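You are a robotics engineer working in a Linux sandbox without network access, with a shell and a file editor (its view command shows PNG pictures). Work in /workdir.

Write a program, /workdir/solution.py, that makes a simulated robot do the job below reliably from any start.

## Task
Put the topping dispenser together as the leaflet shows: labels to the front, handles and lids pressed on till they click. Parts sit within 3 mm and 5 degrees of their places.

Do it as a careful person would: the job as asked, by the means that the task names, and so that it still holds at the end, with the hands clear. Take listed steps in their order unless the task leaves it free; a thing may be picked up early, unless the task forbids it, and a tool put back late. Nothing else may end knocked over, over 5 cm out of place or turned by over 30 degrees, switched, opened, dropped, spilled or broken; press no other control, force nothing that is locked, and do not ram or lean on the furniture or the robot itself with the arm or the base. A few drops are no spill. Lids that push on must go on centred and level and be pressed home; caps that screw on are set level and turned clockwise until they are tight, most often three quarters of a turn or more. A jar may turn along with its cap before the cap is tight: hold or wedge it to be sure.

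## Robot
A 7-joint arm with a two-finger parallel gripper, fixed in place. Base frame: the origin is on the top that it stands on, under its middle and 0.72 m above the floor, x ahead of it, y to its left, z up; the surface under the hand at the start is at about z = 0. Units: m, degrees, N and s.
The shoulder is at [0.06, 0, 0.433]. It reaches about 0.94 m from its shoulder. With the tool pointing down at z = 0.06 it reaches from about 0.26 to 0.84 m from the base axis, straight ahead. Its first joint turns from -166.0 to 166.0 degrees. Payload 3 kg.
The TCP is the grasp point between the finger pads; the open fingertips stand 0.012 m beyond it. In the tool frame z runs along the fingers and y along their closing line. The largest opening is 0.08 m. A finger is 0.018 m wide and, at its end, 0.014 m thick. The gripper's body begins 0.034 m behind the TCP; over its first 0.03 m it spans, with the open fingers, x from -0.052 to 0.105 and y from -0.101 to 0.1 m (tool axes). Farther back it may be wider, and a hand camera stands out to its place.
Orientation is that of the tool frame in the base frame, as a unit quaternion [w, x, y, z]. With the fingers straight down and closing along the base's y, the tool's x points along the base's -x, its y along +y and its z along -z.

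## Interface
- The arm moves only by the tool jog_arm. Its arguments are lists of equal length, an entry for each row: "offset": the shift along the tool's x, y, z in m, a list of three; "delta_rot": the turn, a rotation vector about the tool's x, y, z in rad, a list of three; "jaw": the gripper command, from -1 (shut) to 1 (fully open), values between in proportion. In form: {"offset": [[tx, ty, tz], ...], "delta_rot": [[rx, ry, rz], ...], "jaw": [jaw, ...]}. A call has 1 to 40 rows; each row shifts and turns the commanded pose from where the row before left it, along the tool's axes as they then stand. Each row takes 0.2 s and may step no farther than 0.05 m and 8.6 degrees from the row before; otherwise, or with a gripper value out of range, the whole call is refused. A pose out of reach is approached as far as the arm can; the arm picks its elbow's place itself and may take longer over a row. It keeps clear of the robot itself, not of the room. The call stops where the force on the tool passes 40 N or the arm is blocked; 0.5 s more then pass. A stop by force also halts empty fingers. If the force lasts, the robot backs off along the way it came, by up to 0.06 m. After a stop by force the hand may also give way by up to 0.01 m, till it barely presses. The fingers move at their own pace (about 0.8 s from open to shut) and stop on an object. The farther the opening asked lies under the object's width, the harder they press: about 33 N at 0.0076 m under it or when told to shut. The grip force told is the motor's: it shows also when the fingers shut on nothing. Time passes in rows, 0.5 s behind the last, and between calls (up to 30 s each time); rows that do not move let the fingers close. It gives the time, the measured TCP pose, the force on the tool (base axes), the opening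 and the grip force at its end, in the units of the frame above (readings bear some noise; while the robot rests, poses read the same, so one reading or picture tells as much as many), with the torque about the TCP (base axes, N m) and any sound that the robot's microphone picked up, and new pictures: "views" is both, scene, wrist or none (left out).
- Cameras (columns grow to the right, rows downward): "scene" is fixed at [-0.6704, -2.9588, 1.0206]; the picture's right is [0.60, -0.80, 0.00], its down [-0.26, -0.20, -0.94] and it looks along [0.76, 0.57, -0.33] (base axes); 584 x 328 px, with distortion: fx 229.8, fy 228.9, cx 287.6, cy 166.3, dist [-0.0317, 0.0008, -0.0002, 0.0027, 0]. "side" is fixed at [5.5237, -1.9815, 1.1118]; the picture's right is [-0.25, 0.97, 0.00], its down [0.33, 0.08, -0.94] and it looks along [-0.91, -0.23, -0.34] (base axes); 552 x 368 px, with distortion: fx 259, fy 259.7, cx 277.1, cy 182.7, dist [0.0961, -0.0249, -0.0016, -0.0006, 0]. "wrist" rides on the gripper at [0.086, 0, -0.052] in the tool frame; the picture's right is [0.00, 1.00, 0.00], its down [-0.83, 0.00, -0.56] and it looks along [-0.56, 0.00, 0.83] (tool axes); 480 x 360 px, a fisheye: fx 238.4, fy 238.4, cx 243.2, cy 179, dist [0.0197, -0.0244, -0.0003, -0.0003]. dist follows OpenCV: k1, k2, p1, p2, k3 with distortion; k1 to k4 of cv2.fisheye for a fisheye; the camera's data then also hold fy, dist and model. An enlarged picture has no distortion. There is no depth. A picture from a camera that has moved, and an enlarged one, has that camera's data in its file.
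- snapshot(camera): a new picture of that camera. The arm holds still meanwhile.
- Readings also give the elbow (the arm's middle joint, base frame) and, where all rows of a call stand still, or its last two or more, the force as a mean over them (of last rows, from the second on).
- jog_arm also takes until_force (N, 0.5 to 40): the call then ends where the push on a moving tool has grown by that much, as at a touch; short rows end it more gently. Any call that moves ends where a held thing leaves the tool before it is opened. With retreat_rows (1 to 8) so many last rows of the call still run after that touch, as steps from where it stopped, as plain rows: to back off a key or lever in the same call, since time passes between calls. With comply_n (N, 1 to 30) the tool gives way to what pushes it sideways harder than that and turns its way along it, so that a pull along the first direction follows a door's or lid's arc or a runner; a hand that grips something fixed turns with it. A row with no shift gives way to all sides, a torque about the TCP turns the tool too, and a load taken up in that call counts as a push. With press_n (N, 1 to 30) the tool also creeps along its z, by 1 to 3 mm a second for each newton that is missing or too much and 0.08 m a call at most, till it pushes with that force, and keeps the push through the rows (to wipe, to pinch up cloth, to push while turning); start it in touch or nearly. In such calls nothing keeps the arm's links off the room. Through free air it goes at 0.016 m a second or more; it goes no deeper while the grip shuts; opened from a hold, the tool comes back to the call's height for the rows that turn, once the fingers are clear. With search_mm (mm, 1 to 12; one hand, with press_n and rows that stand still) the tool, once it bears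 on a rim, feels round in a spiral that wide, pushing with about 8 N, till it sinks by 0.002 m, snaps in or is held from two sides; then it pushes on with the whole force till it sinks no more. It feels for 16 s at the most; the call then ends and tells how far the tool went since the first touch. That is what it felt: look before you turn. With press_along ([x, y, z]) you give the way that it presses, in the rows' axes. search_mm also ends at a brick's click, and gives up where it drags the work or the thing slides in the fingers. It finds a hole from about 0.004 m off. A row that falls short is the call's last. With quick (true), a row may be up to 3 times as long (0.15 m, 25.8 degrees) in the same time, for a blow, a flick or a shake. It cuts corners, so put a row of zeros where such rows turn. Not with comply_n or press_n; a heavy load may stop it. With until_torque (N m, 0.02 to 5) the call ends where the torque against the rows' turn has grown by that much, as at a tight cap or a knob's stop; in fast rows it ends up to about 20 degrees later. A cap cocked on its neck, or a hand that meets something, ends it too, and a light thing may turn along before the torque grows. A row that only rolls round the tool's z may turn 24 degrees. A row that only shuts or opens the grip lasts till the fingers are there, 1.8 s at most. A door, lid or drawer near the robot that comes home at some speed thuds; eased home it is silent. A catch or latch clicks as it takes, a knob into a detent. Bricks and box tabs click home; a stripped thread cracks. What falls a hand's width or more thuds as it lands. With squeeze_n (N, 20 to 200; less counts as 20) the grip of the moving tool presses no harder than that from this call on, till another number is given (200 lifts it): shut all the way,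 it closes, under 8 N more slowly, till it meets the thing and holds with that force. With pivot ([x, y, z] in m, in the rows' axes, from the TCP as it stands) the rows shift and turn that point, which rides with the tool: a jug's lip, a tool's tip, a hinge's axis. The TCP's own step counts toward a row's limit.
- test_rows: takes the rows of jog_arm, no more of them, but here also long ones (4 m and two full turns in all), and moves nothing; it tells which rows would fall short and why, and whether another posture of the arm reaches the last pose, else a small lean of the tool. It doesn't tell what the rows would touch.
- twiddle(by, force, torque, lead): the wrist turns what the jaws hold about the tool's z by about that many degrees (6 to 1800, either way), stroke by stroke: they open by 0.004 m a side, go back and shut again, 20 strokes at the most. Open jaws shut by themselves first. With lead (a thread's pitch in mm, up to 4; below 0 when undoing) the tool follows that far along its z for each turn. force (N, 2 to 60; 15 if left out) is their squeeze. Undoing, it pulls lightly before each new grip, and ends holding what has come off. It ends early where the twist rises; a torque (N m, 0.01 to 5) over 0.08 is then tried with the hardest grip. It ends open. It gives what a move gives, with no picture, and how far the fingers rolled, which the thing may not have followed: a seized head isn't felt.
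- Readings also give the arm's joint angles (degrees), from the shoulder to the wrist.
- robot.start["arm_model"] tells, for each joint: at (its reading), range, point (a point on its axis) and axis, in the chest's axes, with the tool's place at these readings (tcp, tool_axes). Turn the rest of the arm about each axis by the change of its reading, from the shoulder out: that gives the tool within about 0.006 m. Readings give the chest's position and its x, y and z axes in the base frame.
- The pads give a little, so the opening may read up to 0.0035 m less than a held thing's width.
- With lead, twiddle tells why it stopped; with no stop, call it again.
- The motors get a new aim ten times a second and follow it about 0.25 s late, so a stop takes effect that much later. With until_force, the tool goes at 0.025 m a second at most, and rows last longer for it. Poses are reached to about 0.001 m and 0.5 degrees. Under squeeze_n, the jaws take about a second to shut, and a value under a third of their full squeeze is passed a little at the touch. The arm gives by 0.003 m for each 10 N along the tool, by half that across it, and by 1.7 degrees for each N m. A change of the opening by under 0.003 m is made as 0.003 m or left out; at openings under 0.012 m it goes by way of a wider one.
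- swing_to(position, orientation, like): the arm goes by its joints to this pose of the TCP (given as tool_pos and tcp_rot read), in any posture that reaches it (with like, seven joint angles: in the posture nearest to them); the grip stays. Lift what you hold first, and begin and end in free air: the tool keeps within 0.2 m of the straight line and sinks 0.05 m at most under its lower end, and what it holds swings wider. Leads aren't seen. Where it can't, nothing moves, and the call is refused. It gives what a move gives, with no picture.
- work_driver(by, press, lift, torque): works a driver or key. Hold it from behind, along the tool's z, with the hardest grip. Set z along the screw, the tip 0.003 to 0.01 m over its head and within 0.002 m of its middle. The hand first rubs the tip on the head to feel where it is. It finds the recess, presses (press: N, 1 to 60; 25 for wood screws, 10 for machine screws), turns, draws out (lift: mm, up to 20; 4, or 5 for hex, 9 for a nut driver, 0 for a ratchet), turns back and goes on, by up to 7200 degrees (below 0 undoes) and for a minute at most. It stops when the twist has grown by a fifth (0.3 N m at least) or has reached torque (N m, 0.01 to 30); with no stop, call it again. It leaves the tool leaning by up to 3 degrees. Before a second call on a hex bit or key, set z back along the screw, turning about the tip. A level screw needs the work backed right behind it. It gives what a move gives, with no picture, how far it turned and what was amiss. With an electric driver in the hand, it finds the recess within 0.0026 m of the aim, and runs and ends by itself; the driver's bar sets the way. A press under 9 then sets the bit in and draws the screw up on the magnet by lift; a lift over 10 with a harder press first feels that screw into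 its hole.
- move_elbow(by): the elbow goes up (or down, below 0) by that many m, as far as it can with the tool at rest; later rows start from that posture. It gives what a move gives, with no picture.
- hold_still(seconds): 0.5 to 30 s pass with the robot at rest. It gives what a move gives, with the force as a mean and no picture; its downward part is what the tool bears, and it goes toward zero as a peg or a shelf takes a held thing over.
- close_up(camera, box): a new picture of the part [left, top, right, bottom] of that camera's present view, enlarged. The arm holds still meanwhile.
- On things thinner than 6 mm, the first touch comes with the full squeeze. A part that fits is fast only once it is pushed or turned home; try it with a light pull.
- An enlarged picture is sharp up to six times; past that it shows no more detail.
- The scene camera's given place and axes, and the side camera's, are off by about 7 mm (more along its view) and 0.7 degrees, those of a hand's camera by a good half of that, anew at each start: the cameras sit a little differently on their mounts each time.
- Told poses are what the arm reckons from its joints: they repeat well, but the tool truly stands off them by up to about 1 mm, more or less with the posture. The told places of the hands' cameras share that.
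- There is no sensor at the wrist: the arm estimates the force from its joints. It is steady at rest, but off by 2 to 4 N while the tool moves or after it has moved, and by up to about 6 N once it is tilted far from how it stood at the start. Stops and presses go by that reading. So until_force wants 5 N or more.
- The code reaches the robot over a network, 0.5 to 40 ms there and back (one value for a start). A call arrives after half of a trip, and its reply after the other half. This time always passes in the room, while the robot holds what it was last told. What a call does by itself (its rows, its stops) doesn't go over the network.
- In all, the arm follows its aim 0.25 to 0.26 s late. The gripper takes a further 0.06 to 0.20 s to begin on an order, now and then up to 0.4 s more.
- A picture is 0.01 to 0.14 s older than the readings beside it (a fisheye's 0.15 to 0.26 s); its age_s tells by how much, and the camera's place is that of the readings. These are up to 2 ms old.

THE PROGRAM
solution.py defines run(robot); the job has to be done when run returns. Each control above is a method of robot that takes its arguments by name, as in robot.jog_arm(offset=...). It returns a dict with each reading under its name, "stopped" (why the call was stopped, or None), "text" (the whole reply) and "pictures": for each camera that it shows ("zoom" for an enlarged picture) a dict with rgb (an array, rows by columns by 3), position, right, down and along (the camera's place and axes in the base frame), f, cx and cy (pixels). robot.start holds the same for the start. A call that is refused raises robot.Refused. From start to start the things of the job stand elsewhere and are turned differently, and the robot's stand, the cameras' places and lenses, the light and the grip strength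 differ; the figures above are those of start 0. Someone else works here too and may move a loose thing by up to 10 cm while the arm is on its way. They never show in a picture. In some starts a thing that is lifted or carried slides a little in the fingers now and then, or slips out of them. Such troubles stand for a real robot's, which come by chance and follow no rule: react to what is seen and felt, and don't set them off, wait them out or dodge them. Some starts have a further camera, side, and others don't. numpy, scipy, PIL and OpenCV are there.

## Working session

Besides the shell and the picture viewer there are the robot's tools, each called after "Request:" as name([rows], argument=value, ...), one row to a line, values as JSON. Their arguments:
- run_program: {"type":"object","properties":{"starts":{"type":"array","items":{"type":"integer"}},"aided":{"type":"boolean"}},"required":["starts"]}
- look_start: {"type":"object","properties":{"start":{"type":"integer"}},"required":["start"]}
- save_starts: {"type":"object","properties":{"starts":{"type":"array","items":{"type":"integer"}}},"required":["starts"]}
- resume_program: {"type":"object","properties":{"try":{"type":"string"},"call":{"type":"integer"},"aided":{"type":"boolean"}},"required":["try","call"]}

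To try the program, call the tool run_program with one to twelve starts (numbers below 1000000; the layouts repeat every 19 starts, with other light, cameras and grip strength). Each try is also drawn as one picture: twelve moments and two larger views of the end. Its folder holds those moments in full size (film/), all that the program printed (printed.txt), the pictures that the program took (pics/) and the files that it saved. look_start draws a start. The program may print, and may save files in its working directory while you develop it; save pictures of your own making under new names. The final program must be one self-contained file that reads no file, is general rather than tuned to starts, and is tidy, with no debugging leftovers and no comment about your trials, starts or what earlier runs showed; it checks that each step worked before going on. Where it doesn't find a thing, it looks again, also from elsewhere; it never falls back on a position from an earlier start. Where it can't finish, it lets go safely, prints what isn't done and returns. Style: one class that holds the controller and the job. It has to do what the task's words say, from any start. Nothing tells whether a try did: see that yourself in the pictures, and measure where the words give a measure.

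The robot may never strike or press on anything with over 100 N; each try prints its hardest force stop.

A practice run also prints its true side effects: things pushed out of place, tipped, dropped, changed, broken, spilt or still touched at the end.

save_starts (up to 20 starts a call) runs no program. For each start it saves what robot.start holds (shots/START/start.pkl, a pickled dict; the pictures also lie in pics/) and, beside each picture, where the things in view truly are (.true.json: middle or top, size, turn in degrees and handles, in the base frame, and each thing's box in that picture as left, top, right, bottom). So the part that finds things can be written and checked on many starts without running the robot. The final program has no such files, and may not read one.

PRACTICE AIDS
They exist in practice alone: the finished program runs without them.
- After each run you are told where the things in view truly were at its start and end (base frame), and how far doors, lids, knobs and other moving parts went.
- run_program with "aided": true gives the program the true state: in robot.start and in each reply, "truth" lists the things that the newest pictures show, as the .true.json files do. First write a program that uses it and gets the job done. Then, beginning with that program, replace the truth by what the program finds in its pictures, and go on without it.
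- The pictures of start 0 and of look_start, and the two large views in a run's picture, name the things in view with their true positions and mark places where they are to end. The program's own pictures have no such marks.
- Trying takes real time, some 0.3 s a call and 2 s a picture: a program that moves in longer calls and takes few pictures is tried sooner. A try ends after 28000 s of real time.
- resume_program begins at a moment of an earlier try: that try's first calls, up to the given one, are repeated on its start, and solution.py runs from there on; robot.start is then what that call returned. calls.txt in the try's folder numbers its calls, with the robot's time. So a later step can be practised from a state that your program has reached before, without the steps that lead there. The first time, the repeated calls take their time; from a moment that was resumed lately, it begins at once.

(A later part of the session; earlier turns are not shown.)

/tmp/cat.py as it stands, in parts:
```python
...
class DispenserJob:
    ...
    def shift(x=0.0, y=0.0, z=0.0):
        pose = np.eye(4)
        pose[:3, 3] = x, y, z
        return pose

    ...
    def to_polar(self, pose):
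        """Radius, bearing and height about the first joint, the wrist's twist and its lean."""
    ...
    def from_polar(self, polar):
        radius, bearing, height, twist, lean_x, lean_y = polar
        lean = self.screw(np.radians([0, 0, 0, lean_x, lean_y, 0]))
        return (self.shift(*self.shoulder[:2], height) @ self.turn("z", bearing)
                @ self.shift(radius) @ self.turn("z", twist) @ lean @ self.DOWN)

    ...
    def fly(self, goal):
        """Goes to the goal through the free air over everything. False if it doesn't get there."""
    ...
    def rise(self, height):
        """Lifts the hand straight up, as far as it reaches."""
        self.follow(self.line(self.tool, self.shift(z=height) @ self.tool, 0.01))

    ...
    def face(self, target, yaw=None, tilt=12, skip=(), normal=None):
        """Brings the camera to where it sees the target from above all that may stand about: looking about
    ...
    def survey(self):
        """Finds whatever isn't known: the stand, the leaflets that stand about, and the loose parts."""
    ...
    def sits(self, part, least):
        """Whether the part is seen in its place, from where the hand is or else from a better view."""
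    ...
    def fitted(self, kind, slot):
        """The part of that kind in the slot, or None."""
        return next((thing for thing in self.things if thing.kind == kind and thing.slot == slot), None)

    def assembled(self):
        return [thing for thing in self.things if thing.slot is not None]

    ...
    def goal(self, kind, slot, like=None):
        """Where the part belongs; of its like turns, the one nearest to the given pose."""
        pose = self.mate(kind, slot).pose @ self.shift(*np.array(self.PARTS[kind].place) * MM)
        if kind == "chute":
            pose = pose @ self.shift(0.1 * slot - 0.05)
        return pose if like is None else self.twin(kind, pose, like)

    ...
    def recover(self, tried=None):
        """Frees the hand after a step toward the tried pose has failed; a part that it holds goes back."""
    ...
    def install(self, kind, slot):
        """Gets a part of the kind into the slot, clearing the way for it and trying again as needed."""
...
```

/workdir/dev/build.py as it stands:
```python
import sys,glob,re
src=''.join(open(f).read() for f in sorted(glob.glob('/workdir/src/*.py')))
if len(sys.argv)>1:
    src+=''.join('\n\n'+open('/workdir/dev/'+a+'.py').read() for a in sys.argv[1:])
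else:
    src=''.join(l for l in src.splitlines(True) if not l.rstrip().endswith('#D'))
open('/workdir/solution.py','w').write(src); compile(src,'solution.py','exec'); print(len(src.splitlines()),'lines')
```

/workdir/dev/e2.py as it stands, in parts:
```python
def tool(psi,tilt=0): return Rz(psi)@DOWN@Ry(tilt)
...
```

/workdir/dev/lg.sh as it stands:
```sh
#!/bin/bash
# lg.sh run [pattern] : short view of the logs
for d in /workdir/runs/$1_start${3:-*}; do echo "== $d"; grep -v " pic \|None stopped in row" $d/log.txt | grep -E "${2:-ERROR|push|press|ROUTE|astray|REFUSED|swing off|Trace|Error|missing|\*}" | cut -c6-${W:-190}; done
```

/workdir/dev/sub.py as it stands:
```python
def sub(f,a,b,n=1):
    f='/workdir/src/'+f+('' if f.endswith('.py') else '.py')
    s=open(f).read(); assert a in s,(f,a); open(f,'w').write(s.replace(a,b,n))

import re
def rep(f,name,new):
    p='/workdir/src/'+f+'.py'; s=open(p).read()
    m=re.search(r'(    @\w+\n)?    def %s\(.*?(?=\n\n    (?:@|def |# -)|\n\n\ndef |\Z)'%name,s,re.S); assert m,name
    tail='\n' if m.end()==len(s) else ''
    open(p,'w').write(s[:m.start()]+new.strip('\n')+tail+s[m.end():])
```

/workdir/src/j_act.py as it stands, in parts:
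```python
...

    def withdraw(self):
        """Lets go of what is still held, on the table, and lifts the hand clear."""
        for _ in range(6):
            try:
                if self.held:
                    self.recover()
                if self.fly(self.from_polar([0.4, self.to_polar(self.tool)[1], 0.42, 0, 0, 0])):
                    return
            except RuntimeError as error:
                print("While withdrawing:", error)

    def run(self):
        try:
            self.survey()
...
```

```bash
cd /workdir/dev; export OMP_NUM_THREADS=1; tail -1 /tmp/t41a.txt | sed 's/ f1//g'; python3 - <<'E'
from sub import *
rep('j_act','run','''
    def inspect(self):
        """Takes a last look at the dispenser from the front. What isn't seen in its place no longer counts as fitted."""
        front = self.stand.pose @ self.shift(0, -0.06, 0.15)
        self.face(front[:3, 3], tilt=25, skip=self.assembled(), normal=-front[:3, 1])
        for part in self.assembled()[::-1]:
            if part.kind in ("handle", "hopper", "lid") and not self.sits(part, 0.3):
                part.slot = None

    def run(self):
        try:
            self.survey()
            slots = sorted((0, 1), key=lambda slot: self.to_polar(self.goal("chute", slot) @ self.DOWN)[0])
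            for kind, slot in itertools.product(self.PARTS, slots):
                self.install(kind, slot)
            self.inspect()
        except (LookupError, RuntimeError) as error:
            print("Stopped:", error)
        self.withdraw()
        undone = [f"{self.SIDES[slot]} {kind}" for kind in self.PARTS for slot in (0, 1) if not self.fitted(kind, slot)]
        print("Not fitted: " + ", ".join(undone) if undone else "The dispenser is put together.")
''')
rep('j_act','withdraw','''
    def withdraw(self):
        """Lets go of what is still held, on the table, and lifts the hand clear."""
        for _ in range(6):
            try:
                if self.held:
                    self.recover()
                self.rise(max(0.02, 0.42 - self.tool[2, 3]))
                if self.tool[2, 3] > 0.38 or self.fly(self.from_polar([0.4, self.to_polar(self.tool)[1], 0.42, 0, 0, 0])):
                    return
            except RuntimeError as error:
                print("While withdrawing:", error)
''')
E
cd ..; python3 dev/build.py dbg
```

```text
9 CH|CH f2 h1|WH f2|WH f2|mv-ha f2 c120|HA f2 h1|mv-ha f2 h2 c127|HA f2 h3|HO f2 h1|HO f2|LI f2 h1|LI 25s 0.4
2168 lines
```

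```bash
cd /workdir/dev; python3 - <<'E'
from sub import *
sub('j_act','''                self.rise(max(0.02, 0.42 - self.tool[2, 3]))
                if self.tool[2, 3] > 0.38 or self.fly(self.from_polar([0.4, self.to_polar(self.tool)[1], 0.42, 0, 0, 0])):
''','''                above = self.shift(z=max(0.02, 0.42 - self.tool[2, 3])) @ self.tool
                if self.fly(above) or self.fly(self.from_polar([0.4, self.to_polar(self.tool)[1], 0.42, 0, 0, 0])):
''')
E
cd ..; python3 dev/build.py dbg
```

```text
2168 lines
```

Request:
run_program(starts=[38,39,40,41,42,43,44,45,46,47,48,49], aided=true)

```text
start 38: the program ran to its end; ended at 1844 s after 1014 calls; force stops 0; side effects: none; picture: runs/034_start38/film.png
truly, at the start (base frame, m): dispenser stand middle [0.334, -0.171, 0.053], turned 163.0 degrees; chute middle [0.182, -0.323, 0.042], turned -76.0 degrees; paddle wheel middle [0.359, -0.392, 0.018], turned 141.0 degrees; green hopper middle [0.567, -0.022, 0.048], turned -47.0 degrees; chute middle [0.449, 0.022, 0.042], turned -31.0 degrees; paddle wheel middle [0.632, -0.099, 0.018], turned 178.0 degrees; orange hopper middle [0.123, -0.181, 0.048], turned -33.0 degrees; dispenser handle middle [0.503, -0.26, 0.01], turned 46.0 degrees; hopper lid middle [0.221, -0.448, 0.013], turned 50.0 degrees; dispenser handle middle [0.538, -0.209, 0.01], turned -93.0 degrees; hopper lid middle [0.677, 0.063, 0.013], turned 9.0 degrees
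truly, at the end (base frame, m): dispenser stand middle [0.334, -0.171, 0.053], turned 163.0 degrees; chute middle [0.285, -0.159, 0.119], turned -16.0 degrees; green hopper middle [0.38, -0.189, 0.199], turned 163.0 degrees; chute middle [0.381, -0.189, 0.119], turned -17.0 degrees; paddle wheel middle [0.383, -0.183, 0.13], turned 163.0 degrees; orange hopper middle [0.285, -0.159, 0.199], turned 164.0 degrees; dispenser handle middle [0.394, -0.148, 0.13], turned 163.0 degrees; hopper lid middle [0.38, -0.189, 0.252], turned -17.0 degrees; dispenser handle middle [0.297, -0.117, 0.13], turned -16.0 degrees; hopper lid middle [0.285, -0.159, 0.252], turned -16.0 degrees
truly, parts that move: breakfast box left inner wall turns from 90 (shut) to 0 (open) degrees: 0 at the start, 0 to 0 on the way, 0 at the end; breakfast box left wall top turns from 90 (shut) to 0 (open) degrees: 0 at the start, 0 to 0 on the way, 0 at the end; breakfast box left outer wall turns from 90 (shut) to 0 (open) degrees: -0 at the start, -0 to -0 on the way, -0 at the end; breakfast box left front ear turns from 90 (shut) to 0 (open) degrees: -0 at the start, -0 to -0 on the way, -0 at the end; breakfast box left back ear turns from 90 (shut) to 0 (open) degrees: 0 at the start, 0 to 0 on the way, 0 at the end
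The dispenser is put together.

start 39: the program ran to its end; ended at 1347 s after 758 calls; force stops 0; side effects: topper hopper0 on the floor; picture: runs/034_start39/film.png
truly, at the start (base frame, m): dispenser stand middle [0.273, -0.189, 0.053], turned 138.0 degrees; chute middle [0.376, -0.079, 0.042], turned -3.0 degrees; paddle wheel middle [0.305, -0.395, 0.018], turned 88.0 degrees; green hopper middle [0.519, -0.067, 0.048], turned 102.0 degrees; chute middle [0.444, -0.023, 0.042], turned 133.0 degrees; orange hopper middle [0.084, -0.263, 0.048], turned -92.0 degrees; dispenser handle middle [0.467, -0.161, 0.01], turned 125.0 degrees; hopper lid middle [0.212, -0.337, 0.013], turned 60.0 degrees; dispenser handle middle [0.468, -0.251, 0.01], turned 44.0 degrees
truly, at the end (base frame, m): dispenser stand middle [0.273, -0.189, 0.053], turned 138.0 degrees; chute middle [0.233, -0.158, 0.119], turned -42.0 degrees; green hopper middle [1.942, -0.248, -0.692], turned 69.0 degrees; chute middle [0.308, -0.225, 0.119], turned 138.0 degrees; paddle wheel middle [0.314, -0.218, 0.13], turned 138.0 degrees; orange hopper middle [0.233, -0.158, 0.199], turned 138.0 degrees; dispenser handle middle [0.262, -0.126, 0.13], turned -42.0 degrees; dispenser handle middle [0.338, -0.191, 0.13], turned -42.0 degrees; hopper lid middle [0.647, 0.069, 0.013], turned 37.0 degrees; apple juice pack middle [0.665, 0.247, 0.016], turned 129.0 degrees; breakfast box left inner wall middle [0.823, 0.191, 0.002], turned to 0.0 degrees (shut 90.0, open 0.0); leaflet middle [0.36, 0.241, 0.133], turned 59.0 degrees
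truly, parts that move: breakfast box left inner wall turns from 90 (shut) to 0 (open) degrees: 0 at the start, 0 to 0 on the way, 0 at the end; breakfast box left wall top turns from 90 (shut) to 0 (open) degrees: 0 at the start, 0 to 0 on the way, 0 at the end; breakfast box left outer wall turns from 90 (shut) to 0 (open) degrees: -0 at the start, -0 to -0 on the way, -0 at the end; breakfast box left front ear turns from 90 (shut) to 0 (open) degrees: -0 at the start, -0 to -0 on the way, -0 at the end; breakfast box left back ear turns from 90 (shut) to 0 (open) degrees: 0 at the start, 0 to 0 on the way, 0 at the end; breakfast box left lid wing turns from 90 (shut) to 0 (open) degrees: 0 at the start, 0 to 0 on the way, 0 at the end
Stopped: no hopper is to be seen
Not fitted: left hopper, left lid, right lid

start 40: the program ran to its end; ended at 854 s after 515 calls; force stops 0; side effects: none; picture: runs/034_start40/film.png
truly, at the start (base frame, m): dispenser stand middle [0.335, 0.246, 0.053], turned -64.0 degrees; chute middle [0.411, 0.069, 0.042], turned 57.0 degrees; paddle wheel middle [0.531, 0.049, 0.018], turned -180.0 degrees; green hopper middle [0.425, 0.497, 0.048], turned 90.0 degrees; chute middle [0.238, 0.442, 0.042], turned -54.0 degrees; paddle wheel middle [0.528, 0.404, 0.018], turned 170.0 degrees; orange hopper middle [0.275, 0.044, 0.048], turned -25.0 degrees; dispenser handle middle [0.504, 0.15, 0.01], turned 123.0 degrees; hopper lid middle [0.435, -0.029, 0.013], turned 148.0 degrees; dispenser handle middle [0.5, 0.237, 0.01], turned 36.0 degrees; hopper lid middle [0.504, 0.584, 0.013], turned 150.0 degrees; leaflet middle [0.044, 0.447, 0.133], turned 87.0 degrees
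truly, at the end (base frame, m): dispenser stand middle [0.335, 0.246, 0.053], turned -64.0 degrees; chute middle [0.36, 0.202, 0.119], turned -64.0 degrees; green hopper middle [0.316, 0.292, 0.199], turned -64.0 degrees; chute middle [0.315, 0.292, 0.119], turned -64.0 degrees; paddle wheel middle [0.309, 0.288, 0.13], turned -64.0 degrees; orange hopper middle [0.36, 0.202, 0.199], turned -64.0 degrees; dispenser handle middle [0.323, 0.184, 0.13], turned -64.0 degrees; hopper lid middle [0.36, 0.202, 0.252], turned -154.0 degrees; dispenser handle middle [0.276, 0.272, 0.13], turned 116.0 degrees; hopper lid middle [0.316, 0.292, 0.252], turned 26.0 degrees
truly, parts that move: breakfast box left inner wall turns from 90 (shut) to 0 (open) degrees: 0 at the start, 0 to 0 on the way, 0 at the end; breakfast box left wall top turns from 90 (shut) to 0 (open) degrees: 0 at the start, 0 to 0 on the way, 0 at the end; breakfast box left outer wall turns from 90 (shut) to 0 (open) degrees: -0 at the start, -0 to -0 on the way, -0 at the end; breakfast box left back ear turns from 90 (shut) to 0 (open) degrees: 0 at the start, 0 to 0 on the way, 0 at the end; breakfast box left front ear turns from 90 (shut) to 0 (open) degrees: -0 at the start, -0 to -0 on the way, -0 at the end; breakfast box left lid wing turns from 90 (shut) to 0 (open) degrees: 0 at the start, 0 to 0 on the way, 0 at the end; breakfast box front wall turns from 90 (shut) to 0 (open) degrees: 0 at the start, 0 to 0 on the way, 0 at the end
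The dispenser is put together.

start 41: the program ran to its end; ended at 856 s after 506 calls; force stops 0; side effects: none; picture: runs/034_start41/film.png
truly, at the start (base frame, m): dispenser stand middle [0.376, 0.235, 0.053], turned 115.0 degrees; chute middle [0.4, 0.057, 0.042], turned 77.0 degrees; paddle wheel middle [0.532, 0.151, 0.018], turned 157.0 degrees; green hopper middle [0.303, 0.438, 0.048], turned -179.0 degrees; chute middle [0.426, 0.556, 0.042], turned -94.0 degrees; paddle wheel middle [0.414, 0.425, 0.018], turned -152.0 degrees; orange hopper middle [0.377, -0.032, 0.048], turned -163.0 degrees; dispenser handle middle [0.52, 0.254, 0.01], turned -21.0 degrees; hopper lid middle [0.529, -0.044, 0.013], turned 167.0 degrees; dispenser handle middle [0.515, 0.339, 0.01], turned -126.0 degrees; hopper lid middle [0.492, 0.664, 0.013], turned -31.0 degrees
truly, at the end (base frame, m): dispenser stand middle [0.376, 0.235, 0.053], turned 115.0 degrees; chute middle [0.352, 0.279, 0.119], turned 115.0 degrees; paddle wheel middle [0.402, 0.192, 0.13], turned 115.0 degrees; green hopper middle [0.394, 0.189, 0.199], turned 115.0 degrees; chute middle [0.394, 0.189, 0.119], turned -65.0 degrees; orange hopper middle [0.352, 0.279, 0.199], turned 115.0 degrees; dispenser handle middle [0.393, 0.298, 0.13], turned -65.0 degrees; hopper lid middle [0.394, 0.189, 0.252], turned 25.0 degrees; dispenser handle middle [0.435, 0.207, 0.13], turned 115.0 degrees; hopper lid middle [0.352, 0.279, 0.252], turned -65.0 degrees
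truly, parts that move: breakfast box left inner wall turns from 90 (shut) to 0 (open) degrees: 0 at the start, 0 to 0 on the way, 0 at the end; breakfast box left outer wall turns from 90 (shut) to 0 (open) degrees: -0 at the start, -0 to -0 on the way, -0 at the end; breakfast box left front ear turns from 90 (shut) to 0 (open) degrees: -0 at the start, -0 to -0 on the way, -0 at the end; breakfast box left back ear turns from 90 (shut) to 0 (open) degrees: 0 at the start, 0 to 0 on the way, 0 at the end; breakfast box left wall top turns from 90 (shut) to 0 (open) degrees: 0 at the start, 0 to 0 on the way, 0 at the end
The dispenser is put together.

start 42: the program ran to its end; ended at 979 s after 584 calls; force stops 0; side effects: none; picture: runs/034_start42/film.png
truly, at the start (base frame, m): dispenser stand middle [0.373, 0.284, 0.053], turned -99.0 degrees; chute middle [0.409, -0.041, 0.042], turned 93.0 degrees; paddle wheel middle [0.536, 0.028, 0.018], turned 144.0 degrees; green hopper middle [0.396, 0.495, 0.048], turned -40.0 degrees; chute middle [0.537, 0.195, 0.042], turned -174.0 degrees; paddle wheel middle [0.532, 0.428, 0.018], turned -174.0 degrees; orange hopper middle [0.436, 0.05, 0.048], turned 118.0 degrees; dispenser handle middle [0.427, 0.129, 0.01], turned 86.0 degrees; hopper lid middle [0.466, -0.118, 0.013], turned -10.0 degrees; dispenser handle middle [0.489, 0.271, 0.01], turned -158.0 degrees; hopper lid middle [0.487, 0.542, 0.013], turned 101.0 degrees
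truly, at the end (base frame, m): dispenser stand middle [0.373, 0.284, 0.053], turned -99.0 degrees; chute middle [0.384, 0.334, 0.119], turned 81.0 degrees; green hopper middle [0.385, 0.333, 0.199], turned -99.0 degrees; chute middle [0.369, 0.235, 0.119], turned 81.0 degrees; paddle wheel middle [0.377, 0.334, 0.13], turned -99.0 degrees; orange hopper middle [0.369, 0.234, 0.199], turned -99.0 degrees; dispenser handle middle [0.342, 0.34, 0.13], turned 81.0 degrees; hopper lid middle [0.369, 0.234, 0.252], turned -9.0 degrees; dispenser handle middle [0.325, 0.242, 0.13], turned 81.0 degrees; hopper lid middle [0.385, 0.333, 0.252], turned 81.0 degrees; leaflet middle [0.095, 0.463, 0.133], turned 98.0 degrees
truly, parts that move: breakfast box left inner wall turns from 90 (shut) to 0 (open) degrees: 0 at the start, 0 to 0 on the way, 0 at the end; breakfast box left wall top turns from 90 (shut) to 0 (open) degrees: 0 at the start, 0 to 0 on the way, 0 at the end; breakfast box left outer wall turns from 90 (shut) to 0 (open) degrees: -0 at the start, -0 to -0 on the way, -0 at the end; breakfast box left front ear turns from 90 (shut) to 0 (open) degrees: -0 at the start, -0 to -0 on the way, -0 at the end; breakfast box left back ear turns from 90 (shut) to 0 (open) degrees: 0 at the start, 0 to 0 on the way, 0 at the end
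The dispenser is put together.

start 43: the program ran to its end; ended at 875 s after 524 calls; force stops 0; side effects: none; picture: runs/034_start43/film.png
truly, at the start (base frame, m): dispenser stand middle [0.237, 0.355, 0.053], turned 105.0 degrees; chute middle [0.293, -0.023, 0.042], turned 29.0 degrees; paddle wheel middle [0.415, 0.097, 0.018], turned 176.0 degrees; green hopper middle [0.282, 0.566, 0.048], turned -11.0 degrees; chute middle [0.397, 0.644, 0.042], turned -77.0 degrees; paddle wheel middle [0.403, 0.404, 0.018], turned -160.0 degrees; orange hopper middle [0.329, 0.164, 0.048], turned -35.0 degrees; dispenser handle middle [0.439, 0.251, 0.01], turned -84.0 degrees; hopper lid middle [0.402, -0.047, 0.013], turned 133.0 degrees; dispenser handle middle [0.387, 0.29, 0.01], turned 104.0 degrees; hopper lid middle [0.409, 0.543, 0.013], turned 95.0 degrees
truly, at the end (base frame, m): dispenser stand middle [0.237, 0.355, 0.053], turned 105.0 degrees; chute middle [0.221, 0.403, 0.119], turned 105.0 degrees; green hopper middle [0.247, 0.307, 0.199], turned 105.0 degrees; chute middle [0.247, 0.306, 0.119], turned -75.0 degrees; paddle wheel middle [0.253, 0.308, 0.13], turned 105.0 degrees; orange hopper middle [0.221, 0.402, 0.199], turned 105.0 degrees; dispenser handle middle [0.262, 0.414, 0.13], turned 106.0 degrees; hopper lid middle [0.221, 0.402, 0.252], turned -75.0 degrees; dispenser handle middle [0.288, 0.317, 0.13], turned -75.0 degrees; hopper lid middle [0.247, 0.307, 0.252], turned 105.0 degrees
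truly, parts that move: breakfast box left inner wall turns from 90 (shut) to 0 (open) degrees: 0 at the start, 0 to 0 on the way, 0 at the end; breakfast box left outer wall turns from 90 (shut) to 0 (open) degrees: -0 at the start, -0 to -0 on the way, -0 at the end; breakfast box left front ear turns from 90 (shut) to 0 (open) degrees: -0 at the start, -0 to -0 on the way, -0 at the end; breakfast box left back ear turns from 90 (shut) to 0 (open) degrees: 0 at the start, 0 to 0 on the way, 0 at the end; breakfast box left lid wing turns from 90 (shut) to 0 (open) degrees: 0 at the start, 0 to 0 on the way, 0 at the end
The dispenser is put together.

start 44: the program ran to its end; ended at 827 s after 495 calls; force stops 0; side effects: none; picture: runs/034_start44/film.png
truly, at the start (base frame, m): dispenser stand middle [0.378, -0.001, 0.053], turned -133.0 degrees; chute middle [0.254, -0.282, 0.042], turned -74.0 degrees; paddle wheel middle [0.389, -0.301, 0.018], turned 99.0 degrees; green hopper middle [0.576, 0.063, 0.048], turned 48.0 degrees; chute middle [0.454, -0.114, 0.042], turned -105.0 degrees; paddle wheel middle [0.578, -0.044, 0.018], turned 153.0 degrees; orange hopper middle [0.225, -0.107, 0.048], turned -105.0 degrees; dispenser handle middle [0.475, -0.247, 0.01], turned 27.0 degrees; hopper lid middle [0.33, -0.378, 0.013], turned 31.0 degrees; dispenser handle middle [0.536, -0.184, 0.01], turned -114.0 degrees; hopper lid middle [0.793, 0.062, 0.013], turned 61.0 degrees; leaflet middle [0.369, 0.307, 0.133], turned 53.0 degrees
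truly, at the end (base frame, m): dispenser stand middle [0.378, -0.001, 0.053], turned -133.0 degrees; chute middle [0.346, -0.04, 0.119], turned 47.0 degrees; green hopper middle [0.415, 0.034, 0.199], turned -133.0 degrees; chute middle [0.415, 0.034, 0.119], turned -133.0 degrees; paddle wheel middle [0.409, 0.039, 0.13], turned -133.0 degrees; orange hopper middle [0.346, -0.041, 0.199], turned -133.0 degrees; dispenser handle middle [0.383, 0.063, 0.13], turned -133.0 degrees; hopper lid middle [0.415, 0.034, 0.252], turned -133.0 degrees; dispenser handle middle [0.315, -0.011, 0.13], turned -133.0 degrees; hopper lid middle [0.346, -0.041, 0.252], turned -43.0 degrees; leaflet middle [0.369, 0.307, 0.133], turned 53.0 degrees
truly, parts that move: breakfast box left inner wall turns from 90 (shut) to 0 (open) degrees: 0 at the start, 0 to 0 on the way, 0 at the end; breakfast box left wall top turns from 90 (shut) to 0 (open) degrees: 0 at the start, 0 to 0 on the way, 0 at the end; breakfast box left front ear turns from 90 (shut) to 0 (open) degrees: -0 at the start, -0 to -0 on the way, -0 at the end; breakfast box left outer wall turns from 90 (shut) to 0 (open) degrees: -0 at the start, -0 to -0 on the way, -0 at the end; breakfast box left back ear turns from 90 (shut) to 0 (open) degrees: 0 at the start, 0 to 0 on the way, 0 at the end
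The dispenser is put together.

start 45: the program ran to its end; ended at 1046 s after 599 calls; force stops 0; side effects: none; picture: runs/034_start45/film.png
truly, at the start (base frame, m): dispenser stand middle [0.264, 0.259, 0.053], turned -102.0 degrees; chute middle [0.46, 0.236, 0.042], turned -174.0 degrees; paddle wheel middle [0.455, 0.043, 0.018], turned -162.0 degrees; green hopper middle [0.239, 0.535, 0.048], turned 69.0 degrees; chute middle [0.354, 0.442, 0.042], turned 162.0 degrees; paddle wheel middle [0.495, 0.489, 0.018], turned -161.0 degrees; orange hopper middle [0.34, 0.018, 0.048], turned -152.0 degrees; dispenser handle middle [0.385, 0.17, 0.01], turned 97.0 degrees; hopper lid middle [0.472, -0.058, 0.013], turned 70.0 degrees; dispenser handle middle [0.49, 0.326, 0.01], turned 95.0 degrees; hopper lid middle [0.446, 0.591, 0.013], turned 95.0 degrees
truly, at the end (base frame, m): dispenser stand middle [0.264, 0.259, 0.053], turned -102.0 degrees; chute middle [0.257, 0.21, 0.119], turned 78.0 degrees; paddle wheel middle [0.27, 0.309, 0.13], turned -101.0 degrees; green hopper middle [0.278, 0.308, 0.199], turned -101.0 degrees; chute middle [0.278, 0.308, 0.119], turned -102.0 degrees; orange hopper middle [0.257, 0.21, 0.199], turned -102.0 degrees; dispenser handle middle [0.215, 0.219, 0.13], turned 78.0 degrees; hopper lid middle [0.278, 0.308, 0.252], turned -101.0 degrees; dispenser handle middle [0.235, 0.316, 0.13], turned 79.0 degrees; hopper lid middle [0.257, 0.21, 0.252], turned 78.0 degrees; leaflet middle [0.041, 0.52, 0.133], turned 85.0 degrees
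truly, parts that move: breakfast box left inner wall turns from 90 (shut) to 0 (open) degrees: 0 at the start, 0 to 0 on the way, 0 at the end; breakfast box left back ear turns from 90 (shut) to 0 (open) degrees: 0 at the start, 0 to 0 on the way, 0 at the end; breakfast box left front ear turns from 90 (shut) to 0 (open) degrees: -0 at the start, -0 to -0 on the way, -0 at the end; breakfast box left lid wing turns from 90 (shut) to 0 (open) degrees: 0 at the start, 0 to 0 on the way, 0 at the end; breakfast box back wall turns from 90 (shut) to 0 (open) degrees: -0 at the start, -0 to -0 on the way, -0 at the end; breakfast box left wall top turns from 90 (shut) to 0 (open) degrees: 0 at the start, 0 to 0 on the way, 0 at the end; breakfast box left outer wall turns from 90 (shut) to 0 (open) degrees: -0 at the start, -0 to -0 on the way, -0 at the end
The dispenser is put together.

start 46: the program ran to its end; ended at 797 s after 486 calls; force stops 0; side effects: none; picture: runs/034_start46/film.png
truly, at the start (base frame, m): dispenser stand middle [0.309, 0.514, 0.053], turned 2.0 degrees; chute middle [0.312, 0.179, 0.042], turned 109.0 degrees; paddle wheel middle [0.497, 0.053, 0.018], turned 176.0 degrees; green hopper middle [0.464, 0.577, 0.048], turned 1.0 degrees; chute middle [0.339, 0.365, 0.042], turned 125.0 degrees; paddle wheel middle [0.468, 0.364, 0.018], turned -146.0 degrees; orange hopper middle [0.37, 0.065, 0.048], turned 43.0 degrees; dispenser handle middle [0.42, 0.15, 0.01], turned 82.0 degrees; hopper lid middle [0.362, -0.037, 0.013], turned -33.0 degrees; dispenser handle middle [0.477, 0.167, 0.01], turned 60.0 degrees; hopper lid middle [0.491, 0.5, 0.013], turned 98.0 degrees
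truly, at the end (base frame, m): dispenser stand middle [0.309, 0.514, 0.053], turned 2.0 degrees; chute middle [0.359, 0.519, 0.119], turned 2.0 degrees; green hopper middle [0.259, 0.516, 0.199], turned 2.0 degrees; chute middle [0.259, 0.516, 0.119], turned 2.0 degrees; paddle wheel middle [0.258, 0.51, 0.13], turned 1.0 degrees; orange hopper middle [0.359, 0.519, 0.199], turned 1.0 degrees; dispenser handle middle [0.36, 0.477, 0.13], turned -179.0 degrees; hopper lid middle [0.259, 0.516, 0.252], turned 2.0 degrees; dispenser handle middle [0.259, 0.474, 0.13], turned 0.0 degrees; hopper lid middle [0.359, 0.519, 0.252], turned -89.0 degrees; leaflet middle [0.061, 0.458, 0.133], turned 93.0 degrees
truly, parts that move: breakfast box left inner wall turns from 90 (shut) to 0 (open) degrees: 0 at the start, 0 to 0 on the way, 0 at the end; breakfast box left back ear turns from 90 (shut) to 0 (open) degrees: 0 at the start, 0 to 0 on the way, 0 at the end; breakfast box left wall top turns from 90 (shut) to 0 (open) degrees: 0 at the start, 0 to 0 on the way, 0 at the end; breakfast box left outer wall turns from 90 (shut) to 0 (open) degrees: -0 at the start, -0 to -0 on the way, -0 at the end; breakfast box left lid wing turns from 90 (shut) to 0 (open) degrees: 0 at the start, 0 to 0 on the way, 0 at the end
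The dispenser is put together.

start 47: the program ran to its end; ended at 871 s after 513 calls; force stops 0; side effects: none; picture: runs/034_start47/film.png
truly, at the start (base frame, m): dispenser stand middle [0.29, 0.317, 0.053], turned -82.0 degrees; chute middle [0.347, 0.064, 0.042], turned -153.0 degrees; paddle wheel middle [0.479, 0.064, 0.018], turned -161.0 degrees; green hopper middle [0.431, 0.418, 0.048], turned 71.0 degrees; chute middle [0.432, 0.206, 0.042], turned 73.0 degrees; paddle wheel middle [0.412, 0.557, 0.018], turned -136.0 degrees; orange hopper middle [0.249, 0.139, 0.048], turned -56.0 degrees; dispenser handle middle [0.529, 0.237, 0.01], turned 109.0 degrees; hopper lid middle [0.53, -0.076, 0.013], turned 103.0 degrees; dispenser handle middle [0.452, 0.32, 0.01], turned 90.0 degrees; hopper lid middle [0.428, 0.662, 0.013], turned 170.0 degrees
truly, at the end (base frame, m): dispenser stand middle [0.29, 0.317, 0.053], turned -82.0 degrees; chute middle [0.286, 0.367, 0.119], turned -82.0 degrees; green hopper middle [0.286, 0.367, 0.199], turned -82.0 degrees; chute middle [0.3, 0.268, 0.119], turned -82.0 degrees; paddle wheel middle [0.28, 0.367, 0.13], turned -82.0 degrees; orange hopper middle [0.3, 0.268, 0.199], turned -82.0 degrees; dispenser handle middle [0.256, 0.262, 0.13], turned 97.0 degrees; hopper lid middle [0.3, 0.268, 0.252], turned 8.0 degrees; dispenser handle middle [0.245, 0.362, 0.13], turned -82.0 degrees; hopper lid middle [0.286, 0.367, 0.252], turned -82.0 degrees; leaflet middle [0.091, 0.451, 0.133], turned 91.0 degrees
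truly, parts that move: breakfast box left inner wall turns from 90 (shut) to 0 (open) degrees: 0 at the start, 0 to 0 on the way, 0 at the end; breakfast box left outer wall turns from 90 (shut) to 0 (open) degrees: -0 at the start, -0 to -0 on the way, -0 at the end; breakfast box left front ear turns from 90 (shut) to 0 (open) degrees: -0 at the start, -0 to -0 on the way, -0 at the end; breakfast box left back ear turns from 90 (shut) to 0 (open) degrees: 0 at the start, 0 to 0 on the way, 0 at the end; breakfast box left wall top turns from 90 (shut) to 0 (open) degrees: 0 at the start, 0 to 0 on the way, 0 at the end
The dispenser is put together.

start 48: the program ran to its end; ended at 735 s after 439 calls; force stops 0; side effects: none; picture: runs/034_start48/film.png
truly, at the start (base frame, m): dispenser stand middle [0.327, 0.21, 0.053], turned 94.0 degrees; chute middle [0.394, 0.041, 0.042], turned -118.0 degrees; paddle wheel middle [0.513, 0.047, 0.018], turned 157.0 degrees; green hopper middle [0.282, 0.55, 0.048], turned -178.0 degrees; chute middle [0.32, 0.404, 0.042], turned -114.0 degrees; paddle wheel middle [0.509, 0.301, 0.018], turned 154.0 degrees; orange hopper middle [0.343, -0.072, 0.048], turned 144.0 degrees; dispenser handle middle [0.438, 0.208, 0.01], turned -36.0 degrees; hopper lid middle [0.524, -0.088, 0.013], turned 163.0 degrees; dispenser handle middle [0.438, 0.135, 0.01], turned 141.0 degrees; hopper lid middle [0.509, 0.554, 0.013], turned -118.0 degrees; leaflet middle [0.097, 0.474, 0.133], turned 102.0 degrees
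truly, at the end (base frame, m): dispenser stand middle [0.327, 0.21, 0.053], turned 94.0 degrees; chute middle [0.321, 0.26, 0.119], turned -86.0 degrees; paddle wheel middle [0.334, 0.159, 0.13], turned 94.0 degrees; green hopper middle [0.328, 0.16, 0.199], turned 94.0 degrees; chute middle [0.328, 0.159, 0.119], turned -86.0 degrees; orange hopper middle [0.321, 0.259, 0.199], turned 94.0 degrees; dispenser handle middle [0.37, 0.162, 0.13], turned 94.0 degrees; hopper lid middle [0.328, 0.16, 0.252], turned 94.0 degrees; dispenser handle middle [0.364, 0.262, 0.13], turned -87.0 degrees; hopper lid middle [0.321, 0.259, 0.252], turned -176.0 degrees
truly, parts that move: breakfast box left inner wall turns from 90 (shut) to 0 (open) degrees: 0 at the start, 0 to 0 on the way, 0 at the end; breakfast box left wall top turns from 90 (shut) to 0 (open) degrees: 0 at the start, 0 to 0 on the way, 0 at the end; breakfast box left outer wall turns from 90 (shut) to 0 (open) degrees: -0 at the start, -0 to -0 on the way, -0 at the end
The dispenser is put together.

start 49: the program ran to its end; ended at 1252 s after 634 calls; force stops 0; side effects: topper knob0 on the floor; picture: runs/034_start49/film.png
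truly, at the start (base frame, m): dispenser stand middle [0.35, 0.331, 0.053], turned 111.0 degrees; chute middle [0.375, -0.052, 0.042], turned -44.0 degrees; paddle wheel middle [0.505, 0.084, 0.018], turned -159.0 degrees; green hopper middle [0.284, 0.522, 0.048], turned -163.0 degrees; chute middle [0.51, 0.302, 0.042], turned 112.0 degrees; paddle wheel middle [0.395, 0.55, 0.018], turned -153.0 degrees; orange hopper middle [0.263, 0.081, 0.048], turned -86.0 degrees; dispenser handle middle [0.542, 0.183, 0.01], turned 74.0 degrees; hopper lid middle [0.523, -0.03, 0.013], turned -70.0 degrees; dispenser handle middle [0.489, 0.386, 0.01], turned -79.0 degrees; hopper lid middle [0.479, 0.55, 0.013], turned -94.0 degrees; leaflet middle [0.078, 0.44, 0.133], turned 107.0 degrees
truly, at the end (base frame, m): dispenser stand middle [0.35, 0.331, 0.053], turned 111.0 degrees; chute middle [0.364, 0.284, 0.119], turned -69.0 degrees; paddle wheel middle [0.37, 0.286, 0.13], turned 111.0 degrees; green hopper middle [0.421, 0.136, 0.048], turned 180.0 degrees; chute middle [0.329, 0.378, 0.119], turned -69.0 degrees; paddle wheel middle [0.336, 0.38, 0.13], turned 111.0 degrees; orange hopper middle [0.263, 0.081, 0.048], turned -86.0 degrees; dispenser handle middle [1.007, 0.397, -0.71], turned -141.0 degrees; hopper lid middle [0.523, -0.03, 0.013], turned -70.0 degrees; dispenser handle middle [0.403, 0.299, 0.13], turned 111.0 degrees; hopper lid middle [0.479, 0.55, 0.013], turned -94.0 degrees; leaflet middle [0.078, 0.44, 0.133], turned 107.0 degrees
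truly, parts that move: breakfast box left inner wall turns from 90 (shut) to 0 (open) degrees: 0 at the start, 0 to 0 on the way, 0 at the end; breakfast box left wall top turns from 90 (shut) to 0 (open) degrees: 0 at the start, 0 to 0 on the way, 0 at the end
Stopped: no handle is to be seen
Not fitted: right handle, left hopper, right hopper, left lid, right lid
```

```bash
cd /workdir; W=150 dev/lg.sh 034 "ERROR|DROPPED|HANGING|found tumbled|SHOVE|FELL|Trace" | awk '/^==/{n=0} {if(n++<14)print}'
```

```text
== /workdir/runs/034_start38
 349 ERROR wheel 0 the arm was stopped
 351 DROPPED wheel [0.459 -0.042 0.111] T[-1.70 4.60 93.40] y-0.6 t90
 477 ERROR handle 1 the arm was stopped
 478 DROPPED handle [0.545 -0.205 0.079] T[-0.3 -24.60 68.60] y60.6 t0
 587 ERROR handle 1 the arm was stopped
 589 DROPPED handle [0.449 -0.077 0.091] T[44.40 40.40 74.60] y64.9 t147
 687 PLAN handle 1 handle move SHOVE -306.80 [0.351 -18.11 0.05 91.31 0 60.00]
 749 PLAN handle 1 handle move SHOVE -311.36 [0.378 -18.70 0.05 61.90 0 60.00]
 810 PLAN handle 1 handle move SHOVE -324.53 [0.364 -19.87 0.049 93.07 0 60.00]
 874 PLAN handle 1 handle move SHOVE -303.57 [0.351 -18.16 0.05 91.36 0 60.00]
 974 found tumbled handle 0.586 [0.404 -0.116 0.016] T[-1.00 0.9 -0.3] y8.6 t147
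 974 PLAN handle 1 handle move SHOVE -307.23 [0.351 -18.16 0.05 91.36 0 60.00]
1035 PLAN handle 1 handle move SHOVE -302.53 [0.351 -18.14 0.05 91.35 0 60.00]
== /workdir/runs/034_start39
 316 ERROR wheel 0 it isn't where it lay
 456 ERROR handle 1 the arm was stopped
 458 DROPPED handle [0.378 -0.107 0.07] T[53.00 30.70 54.00] y31.6 t27
 829 ERROR hopper 0 the arm was stopped
 831 DROPPED hopper [0.319 -0.214 0.184] T[84.60 -55.70 32.40] y6.8 t0
 876 ERROR hopper 0 the arm was stopped
 878 DROPPED hopper [0.513 -0.117 0.117] T[-20.80 73.10 12.80] y1.0 t180
1009 ERROR hopper 0 the arm was stopped
1010 DROPPED hopper [0.315 -0.218 0.183] T[82.00 -59.80 31.50] y5.7 t0
1052 not found tumbled hopper 0.449 [0.683 0.235 0.051] T[450.10 393.30 -147.60] y-9.1 t0
1072 not found tumbled hopper 0.377 [0.617 0.203 0.142] T[383.70 361.10 -56.60] y79.6 t0
1091 not found tumbled hopper 0.279 [0.65 0.036 0.074] T[416.50 194.00 -125.30] y10.5 t0
1153 not found tumbled hopper 0.408 [0.653 0.227 0.058] T[420.40 384.90 -140.70] y82.8 t0
== /workdir/runs/034_start40
 594 ERROR hopper 1 it isn't where it lay
== /workdir/runs/034_start41
 119 ERROR chute 0 it isn't where it lay
== /workdir/runs/034_start42
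 422 ERROR handle 1 the arm was stopped
 424 DROPPED handle [0.336 0.008 0.095] T[-7.00 -6.70 85.10] y0.3 t0
== /workdir/runs/034_start43
 295 ERROR wheel 1 it isn't where it lay
 710 ERROR lid 0 the arm was stopped
 712 DROPPED lid [0.299 0.08 0.028] T[-2.50 8.80 27.30] y2.0 t0
== /workdir/runs/034_start44
== /workdir/runs/034_start45
 135 ERROR chute 1 it isn't where it lay
 915 ERROR lid 0 the lid doesn't go in
 931 ERROR lid 0 the arm was stopped
 936 HANGING lid 0.0168 2
== /workdir/runs/034_start46
== /workdir/runs/034_start47
 498 ERROR handle 0 it isn't where it lay
== /workdir/runs/034_start48
== /workdir/runs/034_start49
 535 ERROR handle 1 the arm was stopped
 537 DROPPED handle [0.401 0.403 0.13] T[-1.90 104.20 -0.1] y-0.1 t90
 608 not found tumbled handle 0.395 [0.346 -0.162 0.047] T[-56.50 -461.40 -83.10] y-17.5 t90
 630 not found tumbled handle 0.366 [0.154 0.453 0.014] T[-249.50 153.70 -115.70] y80.1 t90
 650 not found tumbled handle 0.352 [0.173 -0.037 0.088] T[-229.80 -336.40 -42.10] y-57.7 t90
 733 found tumbled handle 0.344 [0.273 0.407 0.09] T[-130.40 107.50 -39.80] y-87.7 t90
 733 PLAN handle 1 handle move SHOVE -229.43 [0.475 61.32 0.132 199.86 -0 -45.00]
 745 ERROR handle 1 it isn't where it lay
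 812 not found tumbled handle 0.58 [0.286 0.411 0.041] T[-116.80 112.10 -88.50] y-87.7 t90
 831 not found tumbled handle 0.529 [0.314 0.417 0.093] T[-89.20 117.70 -37.10] y-19.8 t90
 849 not found tumbled handle 0.523 [0.264 0.026 0.103] T[-139.50 -272.80 -26.60] y-88.7 t90
 975 not found tumbled handle 0.336 [0.063 0.009 0.015] T[-340.40 -290.20 -115.10] y14.8 t90
 994 not found tumbled handle 0.333 [-0.079 -0.138 0.052] T[-481.80 -436.70 -77.80] y69.6 t90
```

```bash
cd /workdir; grep -v " pic " runs/034_start39/log.txt | awk '$2>=775 && $2<=1012' | cut -c6-200
```

```text
 778 hop True True [-46.00 -28.00 26.00 174.00 -22.00 57.00 -43.00] [11.00 -31.00 -35.00 173.00 -55.00 71.00 -25.00]
 780 hop True True [10.00 -31.00 -34.00 173.00 -55.00 71.00 -25.00] [23.00 -37.00 -47.00 173.00 -62.00 78.00 -21.00]
 781 hop True True [24.00 -38.00 -48.00 173.00 -62.00 79.00 -21.00] [23.00 -37.00 -48.00 173.00 -62.00 78.00 -21.00]
 783 grip hopper 0.898 [0.3 -0.2 -1.20 0.1 -0.2 0.1] 0.898 [0.3 -0.3 -1.20 0.2 -0.2 0.1] T[-0.3 -0.3 0.7] y-0.3 t0
 783 mate hidden
 789 grip hopper 0.894 [-0.1 -0.2 -0.1 -0.1 0 0] 0.893 [-0.1 -0.3 -0 -0.1 0 0] T[-0.5 -0.9 1.10] y-0.3 t0
 789 mate stand 0.951 [0.4 -1.10 0 0 0 0.1] 0.955 [0.4 -1.10 0 0 0 0.1] T[-0.6 0 -0.4] y-0.2 t0
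 798   * None stopped in row 8: the force on the tool changed by as much as was asked; the commanded pos [0.6 0.6 -1.80]
 798 push 0.897 [-0.5 0.2 0.9 -0.2 -0 -0.2] [0.6 0.6 -1.80] T[-0.1 -0.8 0.4] y-0.4 t0 rel[50.40 2.30 199.00] 0
 799 hop True True [27.00 -27.00 -53.00 173.00 -65.00 69.00 -18.00] [25.00 -33.00 -50.00 173.00 -63.00 74.00 -20.00]
 800 hop True True [25.00 -33.00 -51.00 173.00 -64.00 74.00 -19.00] [23.00 -37.00 -46.00 173.00 -61.00 78.00 -22.00]
 801 hop True True [22.00 -37.00 -46.00 173.00 -61.00 78.00 -22.00] [18.00 -39.00 -40.00 173.00 -58.00 79.00 -25.00]
 802 hop True True [19.00 -39.00 -41.00 173.00 -58.00 80.00 -25.00] [14.00 -39.00 -35.00 173.00 -56.00 79.00 -27.00]
 804 seated hopper 0.906 [-0.1 -0.2 1.00 -0.3 -0.1 0] T[-0.5 -0.4 -0.5] y-0.2 t0 rel[50.40 2.30 199.00] 0
 804 cramped ()
 804 label (0) T[0.3 -1.80 -0.5] y-0.0 t0
 804 PLAN hopper 0 hopper fit 0 2.53 [0.334 -42.19 0.231 0.038 0 0]
 809 look hopper 0.769 [-0.5 0.3 0 0 -0 -0] T[-0.2 -1.60 -0.5] y-0.1 t0
 816 look hopper 0.707 [0.2 -0.6 0.2 0 -0 -0.1] T[-0.1 -2.20 -0.3] y-0.2 t0
 818 width 0.0559 [-0.37 -0.27 -0.56]
 820 creep (39 [10.00 10.00 10.00 12.00 15.00 20.00 24.00 26.00 26.00 26.00])
 829   * thud stopped in row 12: the held thing left the tool; the commanded pose is now the measured on [0.4 -1.50 -1.10]
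 829 ERROR hopper 0 the arm was stopped
 831 DROPPED hopper [0.319 -0.214 0.184] T[84.60 -55.70 32.40] y6.8 t0
 835 seated hopper 0.239 [-0.2 0.3 5.20 -0.1 -1.50 1.00] T[73.70 -66.50 -0.5] y-0.2 t0 rel[49.70 3.10 199.00] 0
 838 seated hopper 0.251 [0.5 -1.80 -0.2 -2.40 1.40 -1.20] T[73.70 -66.50 -0.5] y-0.2 t0 rel[49.70 3.10 199.00] 0
 850 still lid 3 0.889
 858 study hopper 0.634
 858 side 90 0.145 0.00325
 858 side 180 0.238 0.00426
 858 found hopper green 0.783 [0.532 -0.219 0.046] T[-0.4 0.4 -2.00] y0.1 t180
 858 cramped ((hopper 20.01 20.10))
 858 PLAN hopper 0 hopper move -47 241.88 [0.52 -2.25 0.028 92.25 0 43.00]
 865 look hopper 0.624 [-0 -0.9 0.3 0 -0 0] T[-0.4 -0.5 -1.60] y0.1 t180
 870 look hopper 0.77 [-0.1 -0.4 -1.00 0 -0 -0] T[-0.5 -0.9 -1.50] y0.1 t180
 871 width 0.0559 [0.18 -1.89 1.21]
 873 creep (28 [10.00 10.00 10.00 10.00 9.00 7.00 6.00])
 876   * None stopped in row 11: the held thing left the tool; the commanded pose is now the measured on [0.1 -0.6 -0.6]
 876 ERROR hopper 0 the arm was stopped
 878 DROPPED hopper [0.513 -0.117 0.117] T[-20.80 73.10 12.80] y1.0 t180
 902 study hopper 0.65
 902 side 180 0.275 0.00382
 902 found hopper green 0.657 [0.516 -0.183 0.048] T[-16.40 36.40 -19.30] y10.1 t180
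 902 cramped ((hopper 20.06 23.56))
 902 PLAN hopper 0 hopper move -47 240.37 [0.52 -2.25 0.028 92.25 0 43.00]
 910 look hopper 0.585 [-1.60 -1.80 -0.3 0 -0 3.90] T[-17.90 34.50 -19.60] y14.0 t180
 918 look hopper 0.735 [1.30 -0.1 -0.8 -0 0 -4.00] T[-16.60 34.40 -20.30] y10.0 t180
 920 width 0.0564 [0.91 -2.19 2.25]
 922 creep (24 [10.00 10.00 10.00 10.00 8.00 6.00])
 929 grip hopper 0.675 [0.2 0.3 0.9 -0 -0.4 0.2] 0.8 [0.4 -0.3 0.9 1.40 -0.4 1.50] T[-1.00 -0.6 0.9] y-0.3 t90
 933   * None stopped in row 8: the force on the tool changed by as much as was asked; the commanded pos [1.00 0 -0.7]
 933 put hopper [0.7 0.3 0.6 0 -0 0.4] [1.00 0 -0.7]
 939 cramped ()
 939 PLAN hopper 0 hopper move -25 31.41 [0.48 -10.55 0.08 10.55 0 65.00]
 941 route 3 [0.521 -2.24 0.09 92.59 -0.035 42.97] [0.529 -9.69 0.108 99.85 0 -25.00]
 948 look hopper 0.722 [0.8 -0.2 -0.3 -0 0 -0.4] T[0.6 -1.80 -0.3] y-0.2 t90
 954 look hopper 0.836 [0.4 -0.3 -0.3 -0 0 -0.2] T[0.8 -2.00 -0.3] y-0.5 t90
 956 width 0.0561 [0.32 -1.25 0.36]
 957 creep (27 [6.00 7.00 8.00 9.00 10.00 10.00 11.00])
 963 hop True True [20.00 60.00 -30.00 89.00 10.00 93.00 -24.00] [-4.00 61.00 -4.00 79.00 -4.00 105.00 -7.00]
 966 grip hopper 0.825 [-0.2 0.4 -0.1 -0.2 -0.1 -0.3] 0.825 [-0.2 0.4 -0.2 -0.2 -0.2 -0.3] T[-0.1 -0 0.9] y0.1 t1
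 971   * None stopped in row 9: the force on the tool changed by as much as was asked; the commanded pos [2.00 -0.1 1.50]
 971 put hopper [0.5 0 1.20 -0.1 -0.3 -0] [2.00 -0.1 1.50]
 976 cramped ()
 980 look hopper 0.66 [-0.5 0.2 0.2 -0 -0 -0.1] T[0.2 0.3 -0.3] y-0.1 t0
 980 side 0 0.57 0.226
 980 label (0) T[0.2 0.3 -0.5] y-0.1 t0
 980 PLAN hopper 0 hopper fit 0 2.53 [0.334 -42.19 0.231 0.038 0 0]
 987 look hopper 0.729 [0.3 -1.10 0.4 0 0 0.1] T[0.5 -0.8 -0.1] y-0.1 t0
 996 look hopper 0.722 [0.1 -0.6 0.2 -0 -0 -0.1] T[0.6 -1.40 -0.3] y-0.2 t0
 998 width 0.0559 [0.73 -0.43 0.05]
1000 creep (37 [10.00 10.00 11.00 14.00 18.00 23.00 25.00 26.00 26.00 26.00])
1009   * None stopped in row 11: the held thing left the tool; the commanded pose is now the measured on [1.30 -0.1 0.7]
1009 ERROR hopper 0 the arm was stopped
1010   * thud, thud, thud None [1.37 -0.44 0.7]
1010 DROPPED hopper [0.315 -0.218 0.183] T[82.00 -59.80 31.50] y5.7 t0
```

```bash
cd /workdir; grep -v " pic wide" runs/034_start49/log.txt | awk '$2>=485 && $2<=540' | cut -c6-200
```

```text
 489 hop True True [-26.00 36.00 10.00 144.00 70.00 41.00 2.00] [-52.00 42.00 31.00 146.00 52.00 28.00 13.00]
 491 grip handle 0.807 [-1.20 0.6 0.6 -0 0.7 0] 0.807 [-1.20 0.6 0.6 -0.1 0.7 0] T[0.4 -0.1 0.2] y-27.6 t72
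 491    pic 44
 495 put handle [0.3 0.2 0.2 0.1 -0 -0.1] [-1.16 -1.55 1.58]
 498 hop True False [-50.00 48.00 29.00 143.00 53.00 26.00 10.00] [-67.00 52.00 39.00 147.00 28.00 19.00 28.00]
 501 cramped ()
 501 PLAN handle 1 handle fit 20 30.06 [0.504 51.37 0.13 -30.18 -0 20.00]
 507 look handle 0.587 [-6.60 -3.70 0.3 0 0 1.60] T[0.3 1.10 0.4] y-0.6 t89
 507    pic 45
 519 look handle 0.565 [-0 0.1 -0.5 -0 -0 -3.30] T[0.3 1.20 -0.4] y-3.8 t89
 519    pic 46
 521 width 0.031 [-2.31 -0.21 -0.95]
 522 creep (49 [4.00 7.00 10.00 13.00 13.00 14.00 14.00 14.00 15.00 16.00 13.00 13.00 12.00])
 531 hop True True [10.00 24.00 24.00 135.00 -17.00 26.00 55.00] [34.00 26.00 4.00 131.00 5.00 29.00 37.00]
 535   * thud stopped in row 10: the held thing left the tool; the commanded pose is now the measured on [-0.2 -0.8 -2.90]
 535 ERROR handle 1 the arm was stopped
 537   * thud, thud None [0.39 -0.16 -2.99]
 537 DROPPED handle [0.401 0.403 0.13] T[-1.90 104.20 -0.1] y-0.1 t90
```

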